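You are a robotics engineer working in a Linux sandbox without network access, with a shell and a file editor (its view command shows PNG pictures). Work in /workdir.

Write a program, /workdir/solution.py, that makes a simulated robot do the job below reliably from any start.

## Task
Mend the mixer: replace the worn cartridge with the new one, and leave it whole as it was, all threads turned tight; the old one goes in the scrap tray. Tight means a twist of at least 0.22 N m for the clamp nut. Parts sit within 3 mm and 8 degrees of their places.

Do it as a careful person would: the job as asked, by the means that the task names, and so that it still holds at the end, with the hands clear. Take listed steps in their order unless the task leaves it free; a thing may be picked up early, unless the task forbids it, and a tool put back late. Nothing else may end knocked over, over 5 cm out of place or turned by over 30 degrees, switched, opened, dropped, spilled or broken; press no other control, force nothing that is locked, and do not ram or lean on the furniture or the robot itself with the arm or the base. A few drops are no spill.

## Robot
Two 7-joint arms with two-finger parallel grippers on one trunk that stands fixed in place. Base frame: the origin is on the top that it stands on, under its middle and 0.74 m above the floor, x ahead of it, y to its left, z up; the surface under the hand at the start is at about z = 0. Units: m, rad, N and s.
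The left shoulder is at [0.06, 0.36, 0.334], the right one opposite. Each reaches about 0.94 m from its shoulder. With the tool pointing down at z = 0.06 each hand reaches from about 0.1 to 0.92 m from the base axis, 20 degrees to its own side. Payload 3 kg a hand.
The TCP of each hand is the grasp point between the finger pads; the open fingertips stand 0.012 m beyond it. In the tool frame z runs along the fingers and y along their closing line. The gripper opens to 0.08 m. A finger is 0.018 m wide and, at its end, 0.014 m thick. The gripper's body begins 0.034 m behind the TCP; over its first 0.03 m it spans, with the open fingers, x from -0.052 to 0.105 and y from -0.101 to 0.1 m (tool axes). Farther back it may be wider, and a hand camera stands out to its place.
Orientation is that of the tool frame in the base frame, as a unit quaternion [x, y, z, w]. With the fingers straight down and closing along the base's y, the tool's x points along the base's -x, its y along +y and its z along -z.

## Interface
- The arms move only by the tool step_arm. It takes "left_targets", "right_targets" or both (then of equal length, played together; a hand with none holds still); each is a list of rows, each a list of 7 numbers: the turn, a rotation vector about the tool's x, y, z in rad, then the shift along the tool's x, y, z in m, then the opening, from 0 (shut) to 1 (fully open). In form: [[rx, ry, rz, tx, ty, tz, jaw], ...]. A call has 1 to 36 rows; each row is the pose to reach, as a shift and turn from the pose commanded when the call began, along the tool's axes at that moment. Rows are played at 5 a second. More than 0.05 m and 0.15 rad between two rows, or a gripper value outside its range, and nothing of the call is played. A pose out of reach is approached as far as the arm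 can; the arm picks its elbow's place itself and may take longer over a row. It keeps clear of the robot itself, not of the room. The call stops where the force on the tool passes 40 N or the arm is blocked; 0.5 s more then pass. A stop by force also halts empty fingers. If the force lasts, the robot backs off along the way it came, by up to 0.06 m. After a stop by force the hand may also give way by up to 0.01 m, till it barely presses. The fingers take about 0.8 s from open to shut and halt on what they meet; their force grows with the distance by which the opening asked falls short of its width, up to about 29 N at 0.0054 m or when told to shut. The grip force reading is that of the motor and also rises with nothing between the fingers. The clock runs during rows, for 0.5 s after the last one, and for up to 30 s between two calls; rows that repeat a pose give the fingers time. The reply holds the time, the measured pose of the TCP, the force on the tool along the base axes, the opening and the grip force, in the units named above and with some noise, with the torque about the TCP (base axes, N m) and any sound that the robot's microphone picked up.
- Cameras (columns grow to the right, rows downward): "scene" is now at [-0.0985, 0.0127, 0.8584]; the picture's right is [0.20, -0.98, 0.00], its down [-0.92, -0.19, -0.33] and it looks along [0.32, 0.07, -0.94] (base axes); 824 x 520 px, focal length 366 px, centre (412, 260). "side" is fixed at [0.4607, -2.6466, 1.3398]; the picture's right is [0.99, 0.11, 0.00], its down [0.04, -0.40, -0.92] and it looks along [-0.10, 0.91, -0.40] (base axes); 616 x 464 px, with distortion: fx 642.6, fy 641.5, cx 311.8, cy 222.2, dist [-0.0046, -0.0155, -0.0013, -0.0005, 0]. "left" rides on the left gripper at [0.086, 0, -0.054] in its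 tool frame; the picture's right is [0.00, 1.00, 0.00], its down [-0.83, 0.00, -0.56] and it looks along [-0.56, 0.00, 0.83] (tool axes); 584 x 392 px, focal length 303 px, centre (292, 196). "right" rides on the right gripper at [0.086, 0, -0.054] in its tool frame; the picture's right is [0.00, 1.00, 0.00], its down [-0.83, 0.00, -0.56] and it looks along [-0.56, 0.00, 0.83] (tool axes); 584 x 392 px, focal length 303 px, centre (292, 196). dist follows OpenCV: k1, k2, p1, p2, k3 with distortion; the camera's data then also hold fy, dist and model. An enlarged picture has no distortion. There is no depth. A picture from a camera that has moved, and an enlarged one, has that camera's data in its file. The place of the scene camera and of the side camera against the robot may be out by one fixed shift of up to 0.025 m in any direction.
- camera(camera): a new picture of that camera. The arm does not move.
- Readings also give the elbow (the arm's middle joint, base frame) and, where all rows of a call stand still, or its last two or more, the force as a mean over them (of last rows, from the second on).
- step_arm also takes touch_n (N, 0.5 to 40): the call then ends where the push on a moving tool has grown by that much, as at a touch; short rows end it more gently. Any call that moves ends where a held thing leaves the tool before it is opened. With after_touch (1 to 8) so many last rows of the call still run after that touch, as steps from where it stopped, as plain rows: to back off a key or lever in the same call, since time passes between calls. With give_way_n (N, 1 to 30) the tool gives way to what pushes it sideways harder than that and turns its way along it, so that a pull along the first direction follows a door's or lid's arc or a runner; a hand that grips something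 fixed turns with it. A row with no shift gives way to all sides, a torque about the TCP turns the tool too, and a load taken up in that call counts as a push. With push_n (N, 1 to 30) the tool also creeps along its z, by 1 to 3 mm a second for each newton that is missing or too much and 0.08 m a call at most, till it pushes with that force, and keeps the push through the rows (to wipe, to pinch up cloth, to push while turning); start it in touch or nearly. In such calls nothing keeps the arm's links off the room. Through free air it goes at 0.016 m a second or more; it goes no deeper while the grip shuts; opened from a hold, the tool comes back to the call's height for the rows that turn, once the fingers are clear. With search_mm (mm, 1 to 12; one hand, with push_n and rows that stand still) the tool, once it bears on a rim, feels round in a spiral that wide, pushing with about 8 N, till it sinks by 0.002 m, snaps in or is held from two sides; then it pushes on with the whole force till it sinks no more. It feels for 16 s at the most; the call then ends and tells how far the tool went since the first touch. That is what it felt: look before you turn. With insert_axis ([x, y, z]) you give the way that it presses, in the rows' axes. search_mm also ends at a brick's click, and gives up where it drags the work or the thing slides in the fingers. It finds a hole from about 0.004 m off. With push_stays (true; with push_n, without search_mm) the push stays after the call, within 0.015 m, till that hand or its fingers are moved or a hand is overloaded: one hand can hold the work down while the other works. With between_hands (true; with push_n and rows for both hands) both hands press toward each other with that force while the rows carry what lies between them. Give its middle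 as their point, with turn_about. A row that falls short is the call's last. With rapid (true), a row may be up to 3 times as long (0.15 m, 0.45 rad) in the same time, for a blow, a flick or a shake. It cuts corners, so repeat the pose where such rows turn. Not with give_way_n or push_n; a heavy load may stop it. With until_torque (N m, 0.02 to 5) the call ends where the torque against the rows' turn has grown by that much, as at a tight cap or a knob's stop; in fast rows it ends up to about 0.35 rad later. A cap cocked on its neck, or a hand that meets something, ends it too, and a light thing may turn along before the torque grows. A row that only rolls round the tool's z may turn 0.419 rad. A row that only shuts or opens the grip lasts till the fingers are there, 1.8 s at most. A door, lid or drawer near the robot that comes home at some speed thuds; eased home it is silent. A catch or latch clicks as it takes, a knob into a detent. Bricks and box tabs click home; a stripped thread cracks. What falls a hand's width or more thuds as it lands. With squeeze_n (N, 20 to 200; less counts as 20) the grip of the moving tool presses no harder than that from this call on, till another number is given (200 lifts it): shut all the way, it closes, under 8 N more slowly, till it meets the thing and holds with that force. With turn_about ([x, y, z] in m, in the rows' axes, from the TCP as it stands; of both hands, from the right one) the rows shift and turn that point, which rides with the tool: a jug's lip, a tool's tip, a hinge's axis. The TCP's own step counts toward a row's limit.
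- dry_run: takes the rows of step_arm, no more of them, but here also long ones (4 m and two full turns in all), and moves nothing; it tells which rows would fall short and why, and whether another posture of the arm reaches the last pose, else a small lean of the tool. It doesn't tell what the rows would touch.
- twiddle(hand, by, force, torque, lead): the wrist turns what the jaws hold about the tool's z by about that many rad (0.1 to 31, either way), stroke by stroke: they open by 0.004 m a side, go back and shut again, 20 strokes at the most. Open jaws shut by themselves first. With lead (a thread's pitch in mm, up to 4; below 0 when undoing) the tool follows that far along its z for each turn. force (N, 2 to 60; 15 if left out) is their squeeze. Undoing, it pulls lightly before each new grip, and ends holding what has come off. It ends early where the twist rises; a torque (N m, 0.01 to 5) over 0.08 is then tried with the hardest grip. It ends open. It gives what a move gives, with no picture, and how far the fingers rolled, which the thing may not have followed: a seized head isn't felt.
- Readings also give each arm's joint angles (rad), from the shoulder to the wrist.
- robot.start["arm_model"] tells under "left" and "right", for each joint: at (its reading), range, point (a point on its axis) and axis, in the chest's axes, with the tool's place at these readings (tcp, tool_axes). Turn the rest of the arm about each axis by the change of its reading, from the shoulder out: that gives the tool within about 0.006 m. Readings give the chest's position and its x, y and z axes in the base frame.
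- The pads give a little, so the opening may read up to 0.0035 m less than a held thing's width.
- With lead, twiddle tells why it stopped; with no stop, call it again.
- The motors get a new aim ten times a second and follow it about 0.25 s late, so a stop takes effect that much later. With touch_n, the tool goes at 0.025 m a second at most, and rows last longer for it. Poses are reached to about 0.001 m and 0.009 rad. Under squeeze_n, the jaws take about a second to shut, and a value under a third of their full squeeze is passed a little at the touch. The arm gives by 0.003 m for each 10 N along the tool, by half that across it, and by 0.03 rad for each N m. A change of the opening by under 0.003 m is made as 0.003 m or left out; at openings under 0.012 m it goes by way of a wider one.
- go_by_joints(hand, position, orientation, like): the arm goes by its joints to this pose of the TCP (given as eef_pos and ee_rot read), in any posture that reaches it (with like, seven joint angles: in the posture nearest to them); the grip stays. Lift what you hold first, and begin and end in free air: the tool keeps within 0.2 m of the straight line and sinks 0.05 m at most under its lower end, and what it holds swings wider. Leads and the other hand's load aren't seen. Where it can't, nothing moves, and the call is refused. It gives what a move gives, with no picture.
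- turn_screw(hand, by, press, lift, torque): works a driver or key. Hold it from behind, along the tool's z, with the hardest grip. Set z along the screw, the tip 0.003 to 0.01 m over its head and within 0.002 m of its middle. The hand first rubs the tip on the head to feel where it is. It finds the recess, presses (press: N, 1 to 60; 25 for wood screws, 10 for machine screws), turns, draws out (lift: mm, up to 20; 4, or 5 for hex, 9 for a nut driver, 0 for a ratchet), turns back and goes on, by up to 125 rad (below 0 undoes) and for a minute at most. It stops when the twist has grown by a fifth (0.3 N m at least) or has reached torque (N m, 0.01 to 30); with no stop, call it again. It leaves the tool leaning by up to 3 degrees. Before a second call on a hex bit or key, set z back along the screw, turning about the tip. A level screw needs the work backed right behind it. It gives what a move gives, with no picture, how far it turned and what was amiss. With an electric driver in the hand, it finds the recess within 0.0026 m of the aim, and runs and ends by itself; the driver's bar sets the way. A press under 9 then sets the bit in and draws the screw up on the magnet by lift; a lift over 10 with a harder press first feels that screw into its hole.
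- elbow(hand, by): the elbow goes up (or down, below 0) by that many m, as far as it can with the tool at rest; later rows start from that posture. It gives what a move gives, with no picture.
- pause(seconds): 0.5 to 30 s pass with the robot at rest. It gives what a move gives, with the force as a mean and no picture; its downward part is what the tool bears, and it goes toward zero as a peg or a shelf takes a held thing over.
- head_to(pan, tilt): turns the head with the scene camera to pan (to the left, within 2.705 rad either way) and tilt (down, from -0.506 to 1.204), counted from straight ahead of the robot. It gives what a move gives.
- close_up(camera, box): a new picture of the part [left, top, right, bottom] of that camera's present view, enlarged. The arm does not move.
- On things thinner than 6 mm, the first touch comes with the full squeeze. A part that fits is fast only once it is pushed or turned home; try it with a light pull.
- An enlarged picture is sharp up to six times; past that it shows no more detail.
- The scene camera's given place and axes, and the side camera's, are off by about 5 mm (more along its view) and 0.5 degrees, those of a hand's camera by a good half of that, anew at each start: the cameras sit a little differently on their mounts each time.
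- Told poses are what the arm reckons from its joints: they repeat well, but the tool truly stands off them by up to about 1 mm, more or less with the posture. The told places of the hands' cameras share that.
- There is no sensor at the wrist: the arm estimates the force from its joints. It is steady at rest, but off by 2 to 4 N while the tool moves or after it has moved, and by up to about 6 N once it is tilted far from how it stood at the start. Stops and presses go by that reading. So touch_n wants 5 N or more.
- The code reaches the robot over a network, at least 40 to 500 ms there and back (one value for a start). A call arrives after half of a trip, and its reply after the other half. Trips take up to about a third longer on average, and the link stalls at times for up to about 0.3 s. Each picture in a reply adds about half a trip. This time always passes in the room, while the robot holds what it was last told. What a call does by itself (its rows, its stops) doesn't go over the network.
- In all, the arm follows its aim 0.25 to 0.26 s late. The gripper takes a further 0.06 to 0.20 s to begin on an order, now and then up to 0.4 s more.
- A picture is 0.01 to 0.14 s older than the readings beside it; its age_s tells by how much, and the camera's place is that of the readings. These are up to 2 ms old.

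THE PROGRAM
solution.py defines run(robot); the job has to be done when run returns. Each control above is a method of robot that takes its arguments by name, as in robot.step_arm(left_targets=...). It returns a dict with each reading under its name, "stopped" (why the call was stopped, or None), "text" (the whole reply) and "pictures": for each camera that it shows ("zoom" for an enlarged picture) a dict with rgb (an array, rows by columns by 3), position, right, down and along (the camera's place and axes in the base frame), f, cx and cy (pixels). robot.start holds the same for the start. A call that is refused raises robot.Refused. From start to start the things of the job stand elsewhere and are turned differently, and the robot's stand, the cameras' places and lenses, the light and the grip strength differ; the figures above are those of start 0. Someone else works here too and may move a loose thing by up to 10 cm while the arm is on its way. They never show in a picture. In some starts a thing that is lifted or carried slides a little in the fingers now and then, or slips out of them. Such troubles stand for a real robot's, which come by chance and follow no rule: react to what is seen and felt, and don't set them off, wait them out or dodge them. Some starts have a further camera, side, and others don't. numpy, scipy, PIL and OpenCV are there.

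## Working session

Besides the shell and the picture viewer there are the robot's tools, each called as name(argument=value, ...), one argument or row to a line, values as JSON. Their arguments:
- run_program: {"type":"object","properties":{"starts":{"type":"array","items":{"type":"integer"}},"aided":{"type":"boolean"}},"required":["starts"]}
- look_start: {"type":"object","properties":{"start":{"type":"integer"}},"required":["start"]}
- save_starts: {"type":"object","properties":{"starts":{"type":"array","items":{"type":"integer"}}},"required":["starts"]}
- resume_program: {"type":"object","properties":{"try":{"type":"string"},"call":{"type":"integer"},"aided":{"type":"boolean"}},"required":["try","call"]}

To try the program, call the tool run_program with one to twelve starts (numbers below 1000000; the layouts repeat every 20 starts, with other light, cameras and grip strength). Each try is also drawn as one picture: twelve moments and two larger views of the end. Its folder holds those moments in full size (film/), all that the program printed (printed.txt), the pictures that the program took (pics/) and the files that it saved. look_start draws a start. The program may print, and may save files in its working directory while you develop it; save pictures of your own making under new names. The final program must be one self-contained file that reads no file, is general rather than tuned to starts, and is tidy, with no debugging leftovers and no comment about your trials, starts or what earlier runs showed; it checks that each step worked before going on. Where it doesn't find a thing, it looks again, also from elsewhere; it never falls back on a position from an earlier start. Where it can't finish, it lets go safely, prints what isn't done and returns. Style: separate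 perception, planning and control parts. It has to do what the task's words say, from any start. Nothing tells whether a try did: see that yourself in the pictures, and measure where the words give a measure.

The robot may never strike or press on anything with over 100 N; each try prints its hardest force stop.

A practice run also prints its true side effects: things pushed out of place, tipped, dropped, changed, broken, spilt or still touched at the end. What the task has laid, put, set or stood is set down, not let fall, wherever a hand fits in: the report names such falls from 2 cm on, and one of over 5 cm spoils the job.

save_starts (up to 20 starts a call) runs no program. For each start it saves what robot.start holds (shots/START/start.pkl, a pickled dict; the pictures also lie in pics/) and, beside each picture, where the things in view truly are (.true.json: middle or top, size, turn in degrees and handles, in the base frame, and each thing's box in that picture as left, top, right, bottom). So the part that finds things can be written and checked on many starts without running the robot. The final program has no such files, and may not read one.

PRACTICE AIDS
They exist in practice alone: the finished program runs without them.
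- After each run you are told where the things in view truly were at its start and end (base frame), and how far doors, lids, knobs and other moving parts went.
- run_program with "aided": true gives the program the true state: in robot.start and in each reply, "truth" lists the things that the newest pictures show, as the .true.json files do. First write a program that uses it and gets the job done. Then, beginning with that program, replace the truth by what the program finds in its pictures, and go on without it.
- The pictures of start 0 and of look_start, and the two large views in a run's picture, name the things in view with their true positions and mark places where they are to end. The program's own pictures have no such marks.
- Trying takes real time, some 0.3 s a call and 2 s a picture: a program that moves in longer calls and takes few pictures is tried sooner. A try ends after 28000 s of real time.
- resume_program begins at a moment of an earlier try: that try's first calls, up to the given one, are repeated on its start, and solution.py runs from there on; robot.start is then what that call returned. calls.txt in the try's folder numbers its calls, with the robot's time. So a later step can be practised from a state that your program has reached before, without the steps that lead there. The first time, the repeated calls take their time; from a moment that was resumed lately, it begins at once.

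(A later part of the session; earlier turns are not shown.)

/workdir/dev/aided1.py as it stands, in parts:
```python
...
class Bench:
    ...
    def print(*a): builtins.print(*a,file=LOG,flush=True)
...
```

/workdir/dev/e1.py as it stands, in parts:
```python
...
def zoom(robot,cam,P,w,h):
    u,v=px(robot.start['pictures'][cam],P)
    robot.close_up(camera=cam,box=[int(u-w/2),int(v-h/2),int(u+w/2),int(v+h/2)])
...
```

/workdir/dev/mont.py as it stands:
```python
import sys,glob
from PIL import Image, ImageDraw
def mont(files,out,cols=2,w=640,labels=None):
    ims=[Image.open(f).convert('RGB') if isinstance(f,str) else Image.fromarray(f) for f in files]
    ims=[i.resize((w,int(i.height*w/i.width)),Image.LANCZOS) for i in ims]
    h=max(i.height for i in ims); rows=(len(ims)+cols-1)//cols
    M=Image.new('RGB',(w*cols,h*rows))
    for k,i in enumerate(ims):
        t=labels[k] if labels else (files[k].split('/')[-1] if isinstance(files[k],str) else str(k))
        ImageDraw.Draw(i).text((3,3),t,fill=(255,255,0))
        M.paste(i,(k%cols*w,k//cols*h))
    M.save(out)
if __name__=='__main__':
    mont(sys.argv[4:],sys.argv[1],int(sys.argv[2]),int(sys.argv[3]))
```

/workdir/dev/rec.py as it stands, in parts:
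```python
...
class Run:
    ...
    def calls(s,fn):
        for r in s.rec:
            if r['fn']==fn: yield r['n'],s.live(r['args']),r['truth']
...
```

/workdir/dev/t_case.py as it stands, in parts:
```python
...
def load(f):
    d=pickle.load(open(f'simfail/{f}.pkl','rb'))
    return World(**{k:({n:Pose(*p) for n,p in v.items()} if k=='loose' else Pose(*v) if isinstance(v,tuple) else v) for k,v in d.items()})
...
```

run_program(
  starts=[142,143,144,145,146,147,148,149,150,151],
)

```text
start 142: the program ran to its end; ended at 836 s after 404 calls; force stops 0; side effects: none; picture: runs/057_start142/film.png
truly, at the start (base frame, m): new cartridge middle [0.385, 0.057, 0.036], turned 131.0 degrees; cover sleeve middle [0.282, 0.1, 0.104], turned -90.0 degrees; mixer lever middle [0.252, 0.1, 0.139], turned -90.0 degrees; scrap tray top [0.156, -0.042, 0.004], turned -124.0 degrees; mixer leaflet middle [0.589, 0.048, 0.133], turned -88.0 degrees
truly, at the end (base frame, m): new cartridge middle [0.28, 0.1, 0.104], turned -90.0 degrees; cover sleeve middle [0.282, 0.1, 0.104], turned -84.0 degrees; mixer lever middle [0.252, 0.1, 0.139], turned -90.0 degrees; worn cartridge middle [0.154, -0.04, 0.04], turned -99.0 degrees; scrap tray top [0.156, -0.042, 0.004], turned -124.0 degrees
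trying again: the new cartridge has shifted in the fingers
trying again: a part slipped out of the right hand
The mixer is whole again, and the worn cartridge is in the scrap tray.

start 143: the program ran to its end; ended at 893 s after 378 calls; force stops 0; side effects: none; picture: runs/057_start143/film.png
truly, at the start (base frame, m): new cartridge middle [0.276, 0.172, 0.036], turned -100.0 degrees; cover sleeve middle [0.232, 0.05, 0.104], turned -90.0 degrees; mixer lever middle [0.202, 0.05, 0.139], turned -90.0 degrees; scrap tray top [0.336, -0.133, 0.004], turned -75.0 degrees; mixer leaflet middle [0.574, 0.127, 0.133], turned -84.0 degrees; scrap tray middle [0.336, -0.133, 0.014], turned -75.0 degrees
truly, at the end (base frame, m): new cartridge middle [0.23, 0.05, 0.104], turned -92.0 degrees; cover sleeve middle [0.232, 0.05, 0.104], turned -69.0 degrees; mixer lever middle [0.202, 0.05, 0.139], turned -90.0 degrees; worn cartridge middle [0.336, -0.134, 0.04], turned -85.0 degrees; scrap tray top [0.336, -0.133, 0.004], turned -75.0 degrees
The mixer is whole again, and the worn cartridge is in the scrap tray.

start 144: the program ran to its end; ended at 940 s after 407 calls; force stops 0; side effects: none; picture: runs/057_start144/film.png
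truly, at the start (base frame, m): new cartridge middle [0.364, 0.132, 0.036], turned -63.0 degrees; cover sleeve middle [0.282, 0.1, 0.104], turned -90.0 degrees; mixer lever middle [0.252, 0.1, 0.139], turned -90.0 degrees; scrap tray top [0.25, -0.165, 0.004], turned -56.0 degrees; mixer leaflet middle [0.639, -0.005, 0.133], turned -86.0 degrees
truly, at the end (base frame, m): new cartridge middle [0.281, 0.1, 0.104], turned -90.0 degrees; cover sleeve middle [0.282, 0.1, 0.104], turned -82.0 degrees; mixer lever middle [0.252, 0.1, 0.139], turned -90.0 degrees; worn cartridge middle [0.248, -0.167, 0.04], turned -81.0 degrees; scrap tray top [0.25, -0.165, 0.004], turned -56.0 degrees
The mixer is whole again, and the worn cartridge is in the scrap tray.

start 145: the program ran to its end; ended at 841 s after 396 calls; force stops 0; side effects: none; picture: runs/057_start145/film.png
truly, at the start (base frame, m): new cartridge middle [0.123, 0.049, 0.036], turned -166.0 degrees; cover sleeve middle [0.282, 0.1, 0.104], turned -90.0 degrees; mixer lever middle [0.252, 0.1, 0.139], turned -90.0 degrees; scrap tray top [0.283, -0.2, 0.004], turned -97.0 degrees; mixer leaflet middle [0.609, 0.167, 0.133], turned -77.0 degrees
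truly, at the end (base frame, m): new cartridge middle [0.28, 0.1, 0.104], turned -90.0 degrees; cover sleeve middle [0.282, 0.1, 0.104], turned -87.0 degrees; mixer lever middle [0.252, 0.1, 0.139], turned -90.0 degrees; worn cartridge middle [0.283, -0.202, 0.04], turned -90.0 degrees; scrap tray top [0.283, -0.2, 0.004], turned -97.0 degrees
The mixer is whole again, and the worn cartridge is in the scrap tray.

start 146: the program ran to its end; ended at 899 s after 434 calls; force stops 0; side effects: none; picture: runs/057_start146/film.png
truly, at the start (base frame, m): new cartridge middle [0.135, 0.122, 0.036], turned -80.0 degrees; cover sleeve middle [0.282, 0.1, 0.104], turned -90.0 degrees; mixer lever middle [0.252, 0.1, 0.139], turned -90.0 degrees; scrap tray top [0.252, -0.094, 0.004], turned -97.0 degrees; mixer leaflet middle [0.602, 0.099, 0.133], turned -87.0 degrees
truly, at the end (base frame, m): new cartridge middle [0.28, 0.1, 0.104], turned -89.0 degrees; cover sleeve middle [0.282, 0.1, 0.104], turned -88.0 degrees; mixer lever middle [0.252, 0.1, 0.139], turned -90.0 degrees; worn cartridge middle [0.254, -0.097, 0.04], turned -85.0 degrees; scrap tray top [0.252, -0.094, 0.004], turned -97.0 degrees
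trying again: a part slipped out of the right hand
The mixer is whole again, and the worn cartridge is in the scrap tray.

start 147: the program ran to its end; ended at 854 s after 410 calls; force stops 0; side effects: none; picture: runs/057_start147/film.png
truly, at the start (base frame, m): new cartridge middle [0.217, 0.182, 0.036], turned -145.0 degrees; cover sleeve middle [0.182, 0.0, 0.104], turned -90.0 degrees; mixer lever middle [0.152, 0.0, 0.139], turned -90.0 degrees; scrap tray top [0.159, -0.24, 0.004], turned -98.0 degrees; mixer leaflet middle [0.505, 0.009, 0.133], turned -84.0 degrees
truly, at the end (base frame, m): new cartridge middle [0.181, 0.0, 0.104], turned -90.0 degrees; cover sleeve middle [0.182, 0.0, 0.104], turned -86.0 degrees; mixer lever middle [0.152, 0.0, 0.139], turned -90.0 degrees; worn cartridge middle [0.152, -0.248, 0.04], turned -141.0 degrees; scrap tray top [0.159, -0.24, 0.004], turned -98.0 degrees
The mixer is whole again, and the worn cartridge is in the scrap tray.

start 148: the program ran to its end; ended at 1322 s after 532 calls; force stops 0; side effects: none; picture: runs/057_start148/film.png
truly, at the start (base frame, m): new cartridge middle [0.276, 0.157, 0.036], turned -58.0 degrees; cover sleeve middle [0.282, 0.0, 0.104], turned -90.0 degrees; mixer lever middle [0.252, 0.0, 0.139], turned -90.0 degrees; scrap tray top [0.166, -0.141, 0.004], turned -120.0 degrees; mixer leaflet middle [0.509, -0.03, 0.133], turned -110.0 degrees
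truly, at the end (base frame, m): new cartridge middle [0.281, 0.0, 0.104], turned -90.0 degrees; cover sleeve middle [0.282, 0.0, 0.104], turned -80.0 degrees; mixer lever middle [0.252, 0.0, 0.139], turned -90.0 degrees; worn cartridge middle [0.165, -0.14, 0.04], turned -176.0 degrees; scrap tray top [0.166, -0.141, 0.004], turned -120.0 degrees
trying again: a part slipped out of the right hand
trying again: a part slipped out of the right hand
The mixer is whole again, and the worn cartridge is in the scrap tray.

start 149: the program ran to its end; ended at 847 s after 404 calls; force stops 0; side effects: none; picture: runs/057_start149/film.png
truly, at the start (base frame, m): new cartridge middle [0.156, 0.158, 0.036], turned 123.0 degrees; cover sleeve middle [0.282, 0.0, 0.104], turned -90.0 degrees; mixer lever middle [0.252, 0.0, 0.139], turned -90.0 degrees; scrap tray top [0.24, -0.231, 0.004], turned -124.0 degrees; mixer leaflet middle [0.495, 0.104, 0.133], turned -93.0 degrees
truly, at the end (base frame, m): new cartridge middle [0.281, 0.0, 0.104], turned -90.0 degrees; cover sleeve middle [0.282, 0.0, 0.104], turned -90.0 degrees; mixer lever middle [0.252, 0.0, 0.139], turned -90.0 degrees; worn cartridge middle [0.24, -0.23, 0.04], turned -126.0 degrees; scrap tray top [0.24, -0.231, 0.004], turned -124.0 degrees
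The mixer is whole again, and the worn cartridge is in the scrap tray.

start 150: the program ran to its end; ended at 753 s after 349 calls; force stops 0; side effects: none; picture: runs/057_start150/film.png
truly, at the start (base frame, m): new cartridge middle [0.406, 0.185, 0.036], turned 123.0 degrees; cover sleeve middle [0.282, 0.15, 0.104], turned -90.0 degrees; mixer lever middle [0.252, 0.15, 0.139], turned -90.0 degrees; scrap tray top [0.35, -0.005, 0.004], turned -55.0 degrees; mixer leaflet middle [0.565, 0.142, 0.133], turned -86.0 degrees; scrap tray middle [0.35, -0.005, 0.014], turned -55.0 degrees
truly, at the end (base frame, m): cover sleeve middle [0.282, 0.15, 0.104], turned 8.0 degrees; mixer lever middle [0.252, 0.15, 0.139], turned -90.0 degrees; worn cartridge middle [0.349, -0.007, 0.04], turned -85.0 degrees; scrap tray top [0.35, -0.005, 0.004], turned -55.0 degrees
The mixer is whole again, and the worn cartridge is in the scrap tray.

start 151: the program ran to its end; ended at 844 s after 396 calls; force stops 0; side effects: none; picture: runs/057_start151/film.png
truly, at the start (base frame, m): new cartridge middle [0.291, 0.263, 0.036], turned 100.0 degrees; cover sleeve middle [0.282, 0.1, 0.104], turned -90.0 degrees; mixer lever middle [0.252, 0.1, 0.139], turned -90.0 degrees; scrap tray top [0.238, -0.115, 0.004], turned -123.0 degrees; mixer leaflet middle [0.52, 0.173, 0.133], turned -100.0 degrees
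truly, at the end (base frame, m): new cartridge middle [0.28, 0.1, 0.104], turned -90.0 degrees; cover sleeve middle [0.282, 0.1, 0.104], turned -117.0 degrees; mixer lever middle [0.252, 0.1, 0.139], turned -90.0 degrees; worn cartridge middle [0.235, -0.117, 0.04], turned -90.0 degrees; scrap tray top [0.238, -0.115, 0.004], turned -123.0 degrees; mixer leaflet middle [0.52, 0.173, 0.133], turned -100.0 degrees
The mixer is whole again, and the worn cartridge is in the scrap tray.
```

```bash
cd /workdir; cd dev; cat t_end.py; python3 t_end.py '057_*'; ls -la m.png
```

```text
import sys,glob,json,numpy as np
from PIL import Image
from mont import mont
ims=[];lab=[]
for d in sorted(glob.glob('/workdir/runs/'+sys.argv[1])):
    f=sorted(glob.glob(d+'/pics/*zoom.json'),key=lambda p:int(p.split('/')[-1].split('_')[0]))
    f=[x for x in f if json.load(open(x))['position'][2]>.8][-1]; j=json.load(open(f))
    A=np.array([j['right'],j['down'],j['along']]); l=A@(np.array([.27,0,0])-j['position']); u,v=j['cx']+j['f']*l[0]/l[2],j['cy']+j['f']*l[1]/l[2]
    ims.append(np.array(Image.open(f[:-5]+'.png').convert('RGB').crop((int(u-190),int(v-110),int(u+190),int(v+130))))); lab.append(d.split('start')[1])
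mont(ims,'/workdir/m.png',3,520,lab)ls: cannot access 'm.png': No such file or directory
```

View /workdir/dev/m.png

```text
The path /workdir/dev/m.png does not exist. Please provide a valid path.
```

View /workdir/m.png

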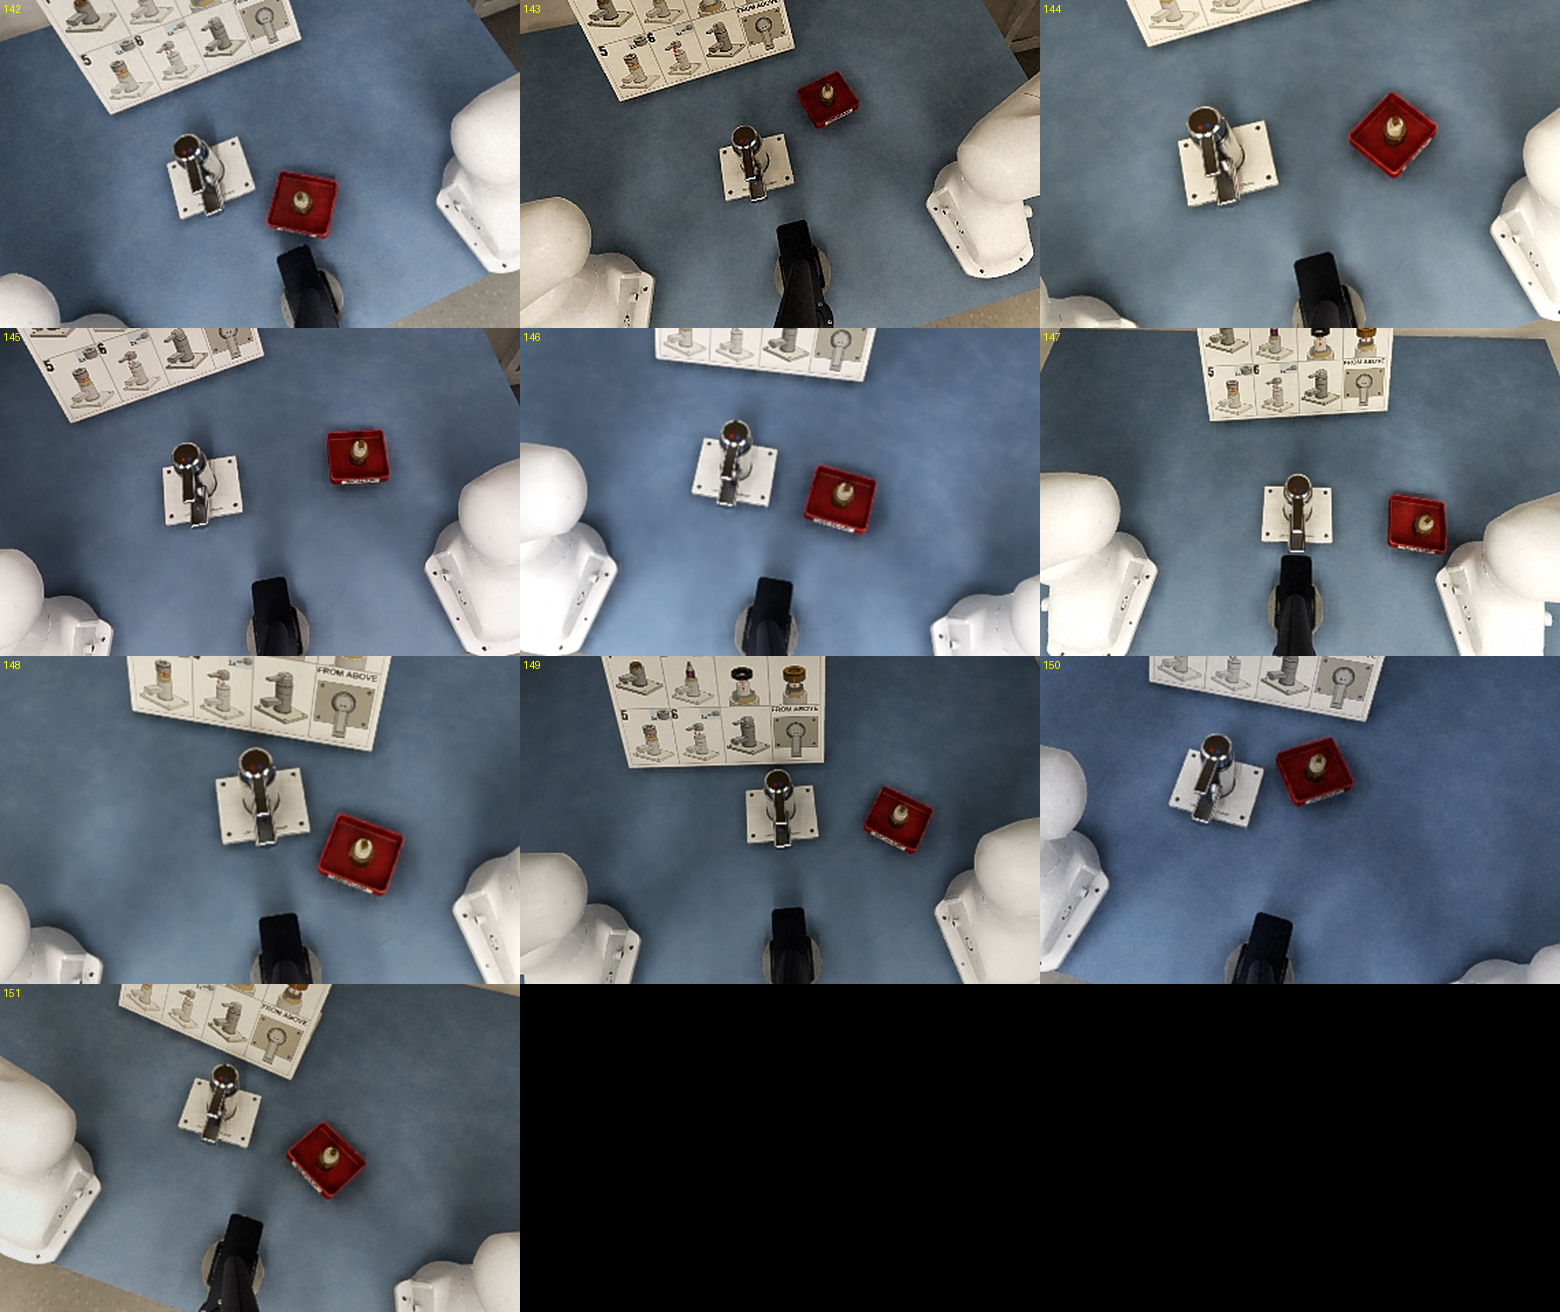

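run_program(
  starts=[152,153,154,155,156,157,158,159,160,161],
)

```text
start 152: the program ran to its end; ended at 1086 s after 545 calls; force stops 1, the hardest at 44 N; side effects: none; picture: runs/058_start152/film.png
truly, at the start (base frame, m): new cartridge middle [0.152, 0.129, 0.036], turned 9.0 degrees; cover sleeve middle [0.282, 0.1, 0.104], turned -90.0 degrees; mixer lever middle [0.252, 0.1, 0.139], turned -90.0 degrees; scrap tray top [0.192, -0.117, 0.004], turned -115.0 degrees; mixer leaflet middle [0.527, 0.047, 0.133], turned -100.0 degrees
truly, at the end (base frame, m): new cartridge middle [0.281, 0.1, 0.104], turned -90.0 degrees; cover sleeve middle [0.282, 0.1, 0.104], turned -87.0 degrees; mixer lever middle [0.252, 0.1, 0.139], turned -90.0 degrees; worn cartridge middle [0.192, -0.12, 0.04], turned -70.0 degrees; scrap tray top [0.192, -0.117, 0.004], turned -115.0 degrees
trying again: a part slipped out of the left hand
trying again: a part slipped out of the right hand
trying again: the right hand was stopped: stopped in row 2 (right hand): the force on the tool passed its limit at 44 N (the readings are from after the stop); the commanded pose is now the measured one
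trying again: the new cartridge does not come free
trying again: a part slipped out of the right hand
trying again: a part slipped out of the right hand
The mixer is whole again, and the worn cartridge is in the scrap tray.

start 153: the program ran to its end; ended at 798 s after 367 calls; force stops 0; side effects: none; picture: runs/058_start153/film.png
truly, at the start (base frame, m): new cartridge middle [0.333, 0.294, 0.036], turned 132.0 degrees; cover sleeve middle [0.282, 0.15, 0.104], turned -90.0 degrees; mixer lever middle [0.252, 0.15, 0.139], turned -90.0 degrees; scrap tray top [0.337, -0.115, 0.004], turned -117.0 degrees; mixer leaflet middle [0.554, 0.221, 0.133], turned -101.0 degrees
truly, at the end (base frame, m): new cartridge middle [0.281, 0.15, 0.104], turned -90.0 degrees; cover sleeve middle [0.282, 0.15, 0.104], turned -84.0 degrees; mixer lever middle [0.252, 0.15, 0.139], turned -90.0 degrees; worn cartridge middle [0.337, -0.122, 0.04], turned -99.0 degrees; scrap tray top [0.338, -0.121, 0.004], turned -120.0 degrees; mixer leaflet middle [0.554, 0.221, 0.133], turned -101.0 degrees
trying again: a part slipped out of the right hand
The mixer is whole again, and the worn cartridge is in the scrap tray.

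start 154: the program ran to its end; ended at 868 s after 370 calls; force stops 0; side effects: none; picture: runs/058_start154/film.png
truly, at the start (base frame, m): new cartridge middle [0.262, 0.3, 0.036], turned 29.0 degrees; cover sleeve middle [0.282, 0.15, 0.104], turned -90.0 degrees; mixer lever middle [0.252, 0.15, 0.139], turned -90.0 degrees; scrap tray top [0.304, -0.017, 0.004], turned -74.0 degrees; mixer leaflet middle [0.628, 0.011, 0.133], turned -87.0 degrees
truly, at the end (base frame, m): new cartridge middle [0.28, 0.15, 0.104], turned -90.0 degrees; cover sleeve middle [0.282, 0.15, 0.104], turned -81.0 degrees; mixer lever middle [0.252, 0.15, 0.139], turned -90.0 degrees; worn cartridge middle [0.302, -0.017, 0.04], turned -85.0 degrees; scrap tray top [0.304, -0.017, 0.004], turned -74.0 degrees
trying again: a part slipped out of the right hand
The mixer is whole again, and the worn cartridge is in the scrap tray.

start 155: the program ran to its end; ended at 1250 s after 480 calls; force stops 0; side effects: none; picture: runs/058_start155/film.png
truly, at the start (base frame, m): new cartridge middle [0.312, 0.018, 0.036], turned -175.0 degrees; cover sleeve middle [0.232, 0.15, 0.104], turned -90.0 degrees; mixer lever middle [0.202, 0.15, 0.139], turned -90.0 degrees; scrap tray top [0.128, -0.104, 0.004], turned -72.0 degrees; mixer leaflet middle [0.578, 0.202, 0.133], turned -94.0 degrees
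truly, at the end (base frame, m): cover sleeve middle [0.232, 0.15, 0.104], turned -85.0 degrees; mixer lever middle [0.202, 0.15, 0.139], turned -90.0 degrees; worn cartridge middle [0.126, -0.103, 0.04], turned -95.0 degrees; scrap tray top [0.128, -0.104, 0.004], turned -72.0 degrees; mixer leaflet middle [0.578, 0.202, 0.133], turned -94.0 degrees
trying again: a part slipped out of the right hand
trying again: the fingers did not close on the clamp nut
trying again: a part slipped out of the right hand
The mixer is whole again, and the worn cartridge is in the scrap tray.

start 156: the program ran to its end; ended at 952 s after 407 calls; force stops 0; side effects: none; picture: runs/058_start156/film.png
truly, at the start (base frame, m): new cartridge middle [0.075, -0.075, 0.036], turned 115.0 degrees; cover sleeve middle [0.282, 0.0, 0.104], turned -90.0 degrees; mixer lever middle [0.252, 0.0, 0.139], turned -90.0 degrees; scrap tray top [0.385, -0.144, 0.004], turned -105.0 degrees; mixer leaflet middle [0.614, 0.008, 0.133], turned -80.0 degrees
truly, at the end (base frame, m): cover sleeve middle [0.282, 0.0, 0.104], turned -76.0 degrees; mixer lever middle [0.252, 0.0, 0.139], turned -90.0 degrees; worn cartridge middle [0.384, -0.145, 0.04], turned -92.0 degrees; scrap tray top [0.385, -0.144, 0.004], turned -105.0 degrees
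The mixer is whole again, and the worn cartridge is in the scrap tray.

start 157: the program ran to its end; ended at 955 s after 468 calls; force stops 0; side effects: none; picture: runs/058_start157/film.png
truly, at the start (base frame, m): new cartridge middle [0.348, 0.272, 0.036], turned 10.0 degrees; cover sleeve middle [0.282, 0.15, 0.104], turned -90.0 degrees; mixer lever middle [0.252, 0.15, 0.139], turned -90.0 degrees; scrap tray top [0.218, -0.137, 0.004], turned -66.0 degrees; mixer leaflet middle [0.511, 0.029, 0.133], turned -82.0 degrees
truly, at the end (base frame, m): new cartridge middle [0.28, 0.15, 0.104], turned -90.0 degrees; cover sleeve middle [0.282, 0.15, 0.104], turned -78.0 degrees; mixer lever middle [0.252, 0.15, 0.139], turned -90.0 degrees; worn cartridge middle [0.217, -0.139, 0.04], turned -70.0 degrees; scrap tray top [0.218, -0.137, 0.004], turned -66.0 degrees
trying again: a part slipped out of the right hand
trying again: a part slipped out of the right hand
trying again: the fingers did not close on the pressure ring
The mixer is whole again, and the worn cartridge is in the scrap tray.

start 158: the program ran to its end; ended at 840 s after 352 calls; force stops 0; side effects: none; picture: runs/058_start158/film.png
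truly, at the start (base frame, m): new cartridge middle [0.107, 0.105, 0.036], turned 60.0 degrees; cover sleeve middle [0.282, 0.1, 0.104], turned -90.0 degrees; mixer lever middle [0.252, 0.1, 0.139], turned -90.0 degrees; scrap tray top [0.28, -0.114, 0.004], turned -110.0 degrees; mixer leaflet middle [0.52, 0.159, 0.133], turned -78.0 degrees
truly, at the end (base frame, m): new cartridge middle [0.28, 0.1, 0.104], turned -90.0 degrees; cover sleeve middle [0.282, 0.1, 0.104], turned -88.0 degrees; mixer lever middle [0.252, 0.1, 0.139], turned -90.0 degrees; worn cartridge middle [0.279, -0.116, 0.04], turned -99.0 degrees; scrap tray top [0.28, -0.114, 0.004], turned -110.0 degrees; mixer leaflet middle [0.52, 0.159, 0.133], turned -78.0 degrees
The mixer is whole again, and the worn cartridge is in the scrap tray.

start 159: the program ran to its end; ended at 1000 s after 430 calls; force stops 0; side effects: none; picture: runs/058_start159/film.png
truly, at the start (base frame, m): new cartridge middle [0.156, -0.129, 0.036], turned -11.0 degrees; cover sleeve middle [0.282, 0.0, 0.104], turned -90.0 degrees; mixer lever middle [0.252, 0.0, 0.139], turned -90.0 degrees; scrap tray top [0.336, -0.218, 0.004], turned -77.0 degrees; mixer leaflet middle [0.559, 0.023, 0.133], turned -77.0 degrees; scrap tray middle [0.336, -0.218, 0.014], turned -77.0 degrees
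truly, at the end (base frame, m): new cartridge middle [0.281, 0.001, 0.104], turned -91.0 degrees; cover sleeve middle [0.282, 0.0, 0.104], turned -86.0 degrees; mixer lever middle [0.252, 0.0, 0.139], turned -90.0 degrees; worn cartridge middle [0.334, -0.222, 0.04], turned -79.0 degrees; scrap tray top [0.336, -0.218, 0.004], turned -77.0 degrees
The mixer is whole again, and the worn cartridge is in the scrap tray.

start 160: the program ran to its end; ended at 1010 s after 409 calls; force stops 0; side effects: none; picture: runs/058_start160/film.png
truly, at the start (base frame, m): new cartridge middle [0.147, 0.134, 0.036], turned 20.0 degrees; cover sleeve middle [0.282, 0.0, 0.104], turned -90.0 degrees; mixer lever middle [0.252, 0.0, 0.139], turned -90.0 degrees; scrap tray top [0.168, -0.143, 0.004], turned -115.0 degrees; mixer leaflet middle [0.551, -0.066, 0.133], turned -91.0 degrees
truly, at the end (base frame, m): new cartridge middle [0.28, 0.0, 0.104], turned -90.0 degrees; cover sleeve middle [0.282, 0.0, 0.104], turned -84.0 degrees; mixer lever middle [0.252, 0.0, 0.139], turned -90.0 degrees; worn cartridge middle [0.166, -0.144, 0.04], turned -115.0 degrees; scrap tray top [0.168, -0.143, 0.004], turned -115.0 degrees
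The mixer is whole again, and the worn cartridge is in the scrap tray.

start 161: the program ran to its end; ended at 1000 s after 445 calls; force stops 0; side effects: none; picture: runs/058_start161/film.png
truly, at the start (base frame, m): new cartridge middle [0.174, -0.03, 0.036], turned -22.0 degrees; cover sleeve middle [0.182, 0.1, 0.104], turned -90.0 degrees; mixer lever middle [0.152, 0.1, 0.139], turned -90.0 degrees; scrap tray top [0.101, -0.131, 0.004], turned -89.0 degrees; mixer leaflet middle [0.406, 0.104, 0.133], turned -101.0 degrees
truly, at the end (base frame, m): cover sleeve middle [0.182, 0.1, 0.104], turned -93.0 degrees; mixer lever middle [0.152, 0.1, 0.139], turned -90.0 degrees; worn cartridge middle [0.101, -0.132, 0.04], turned -66.0 degrees; scrap tray top [0.101, -0.131, 0.004], turned -89.0 degrees
trying again: the right arm fell short
The mixer is whole again, and the worn cartridge is in the scrap tray.
```

```bash
cd /workdir; cd dev; python3 t_end.py '058_*'; cd ..; grep -n -i "force\|stop\|slip" runs/058_start152/calls.txt | head; sed -n 1,3p runs/058_start152/calls.txt; ls runs/058_start152/film; md5sum solution.py runs/058_start161/solution.py
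```

```text
1 0.1 s close_up
2 0.2 s dry_run
3 2.8 s step_arm
00_0s.png
01_42s.png
02_70s.png
03_106s.png
04_169s.png
05_277s.png
06_348s.png
07_485s.png
08_666s.png
09_868s.png
10_972s.png
11_1086s.png
99fa8770d4b73efc62cc1f928de93bb7  solution.py
99fa8770d4b73efc62cc1f928de93bb7  runs/058_start161/solution.py
```

View /workdir/m.png

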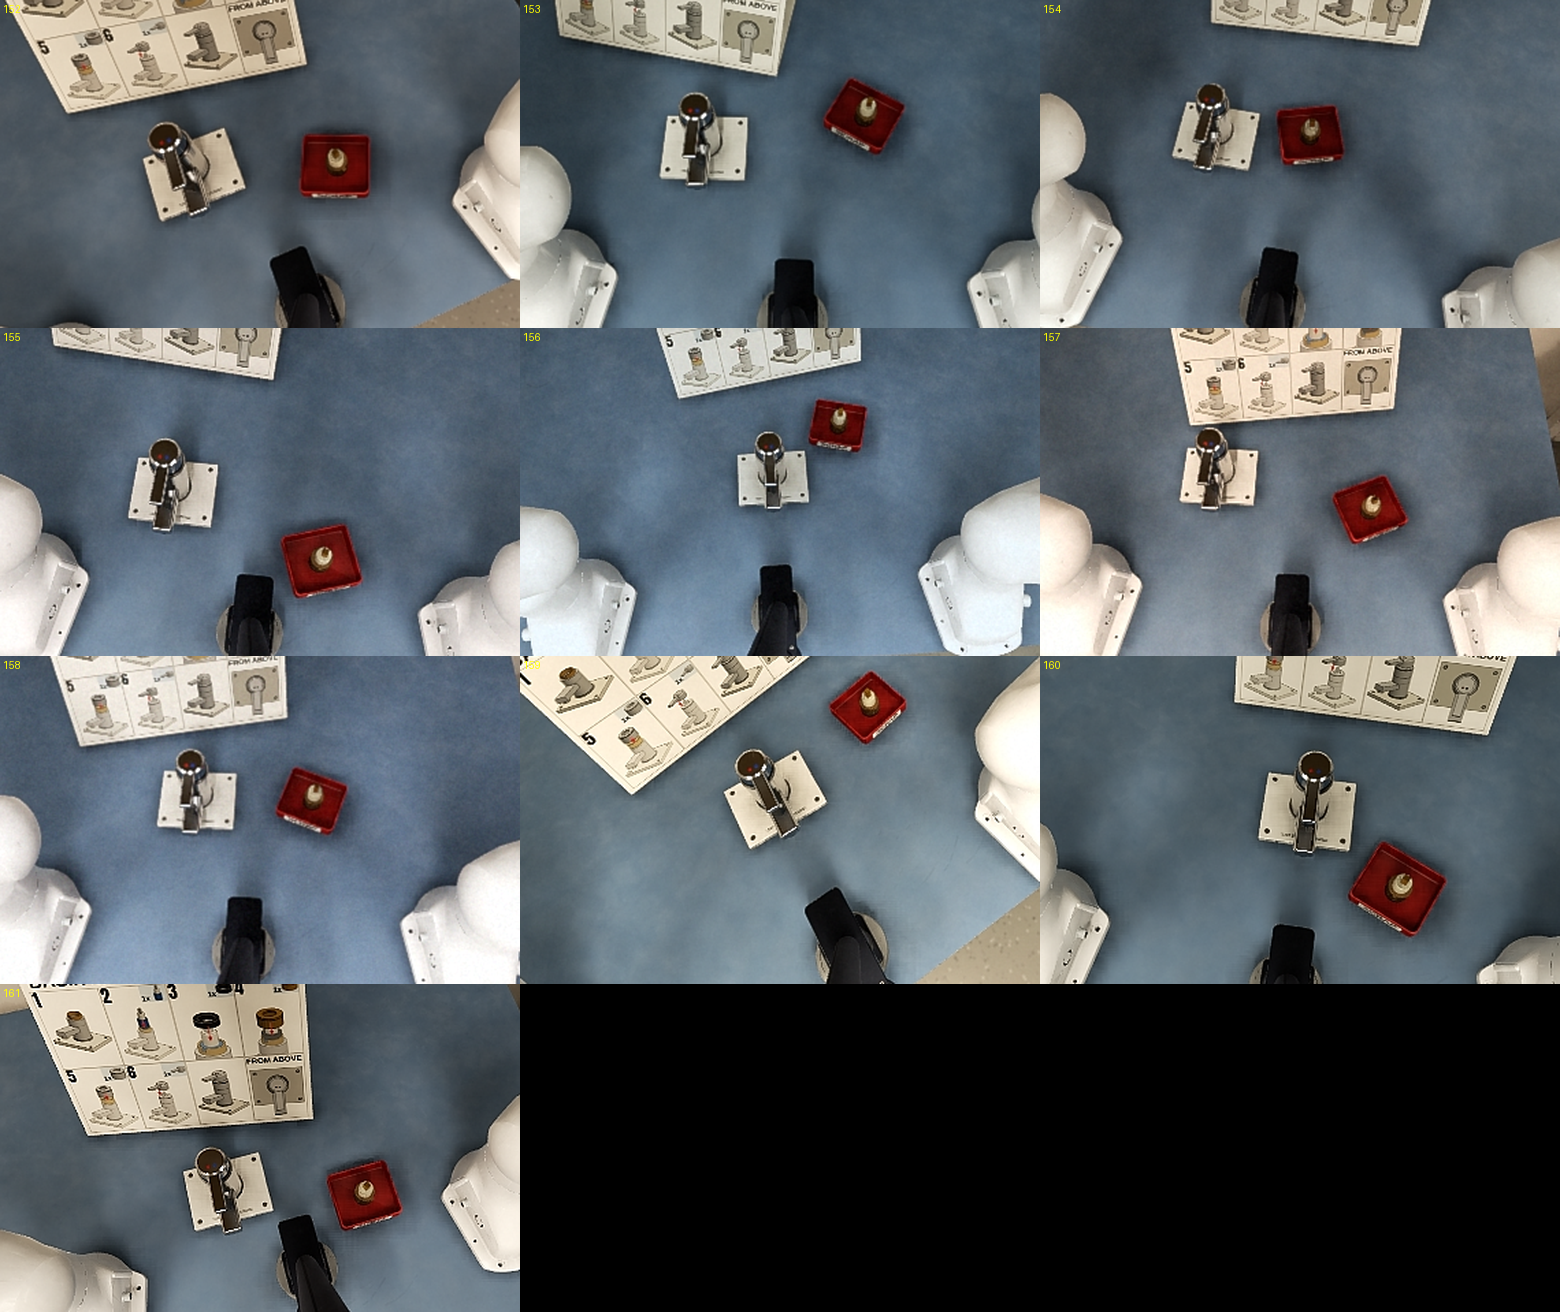

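View /workdir/runs/058_start152/film.png

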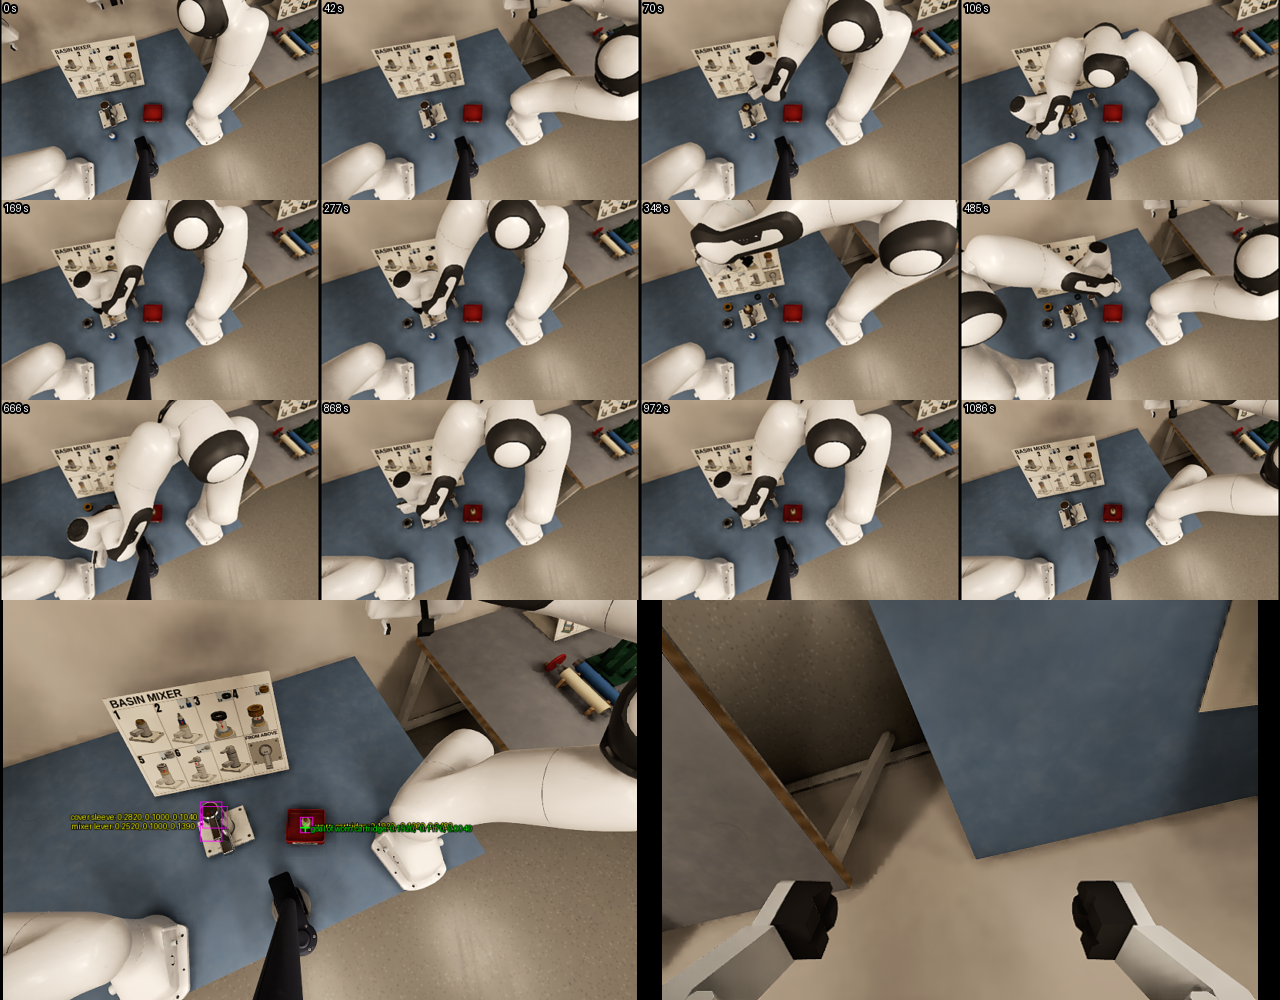

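```bash
cd /workdir/dev; cat > t_152.py <<'EOF'
import glob,json,numpy as np
from PIL import Image
from mont import mont
d='/workdir/runs/058_start152'
T={int(l.split()[0]):float(l.split()[1]) for l in open(d+'/calls.txt') if l[0].isdigit()}
ims=[];lab=[]
for f in sorted(glob.glob(d+'/pics/*zoom.json'),key=lambda p:int(p.split('/')[-1].split('_')[0])):
    n=int(f.split('/')[-1].split('_')[0]); t=T.get(n,0)
    if 545<t<790:
        j=json.load(open(f)); ims.append(np.array(Image.open(f[:-5]+'.png').convert('RGB').resize((390,300)))); lab.append(f"{n} {t:.0f}s "+str(np.round(j['position'],2)))
print(len(ims)); mont(ims[:36],'/workdir/m.png',6,260,lab[:36])
EOF
python3 t_152.py
```

```text
29
```

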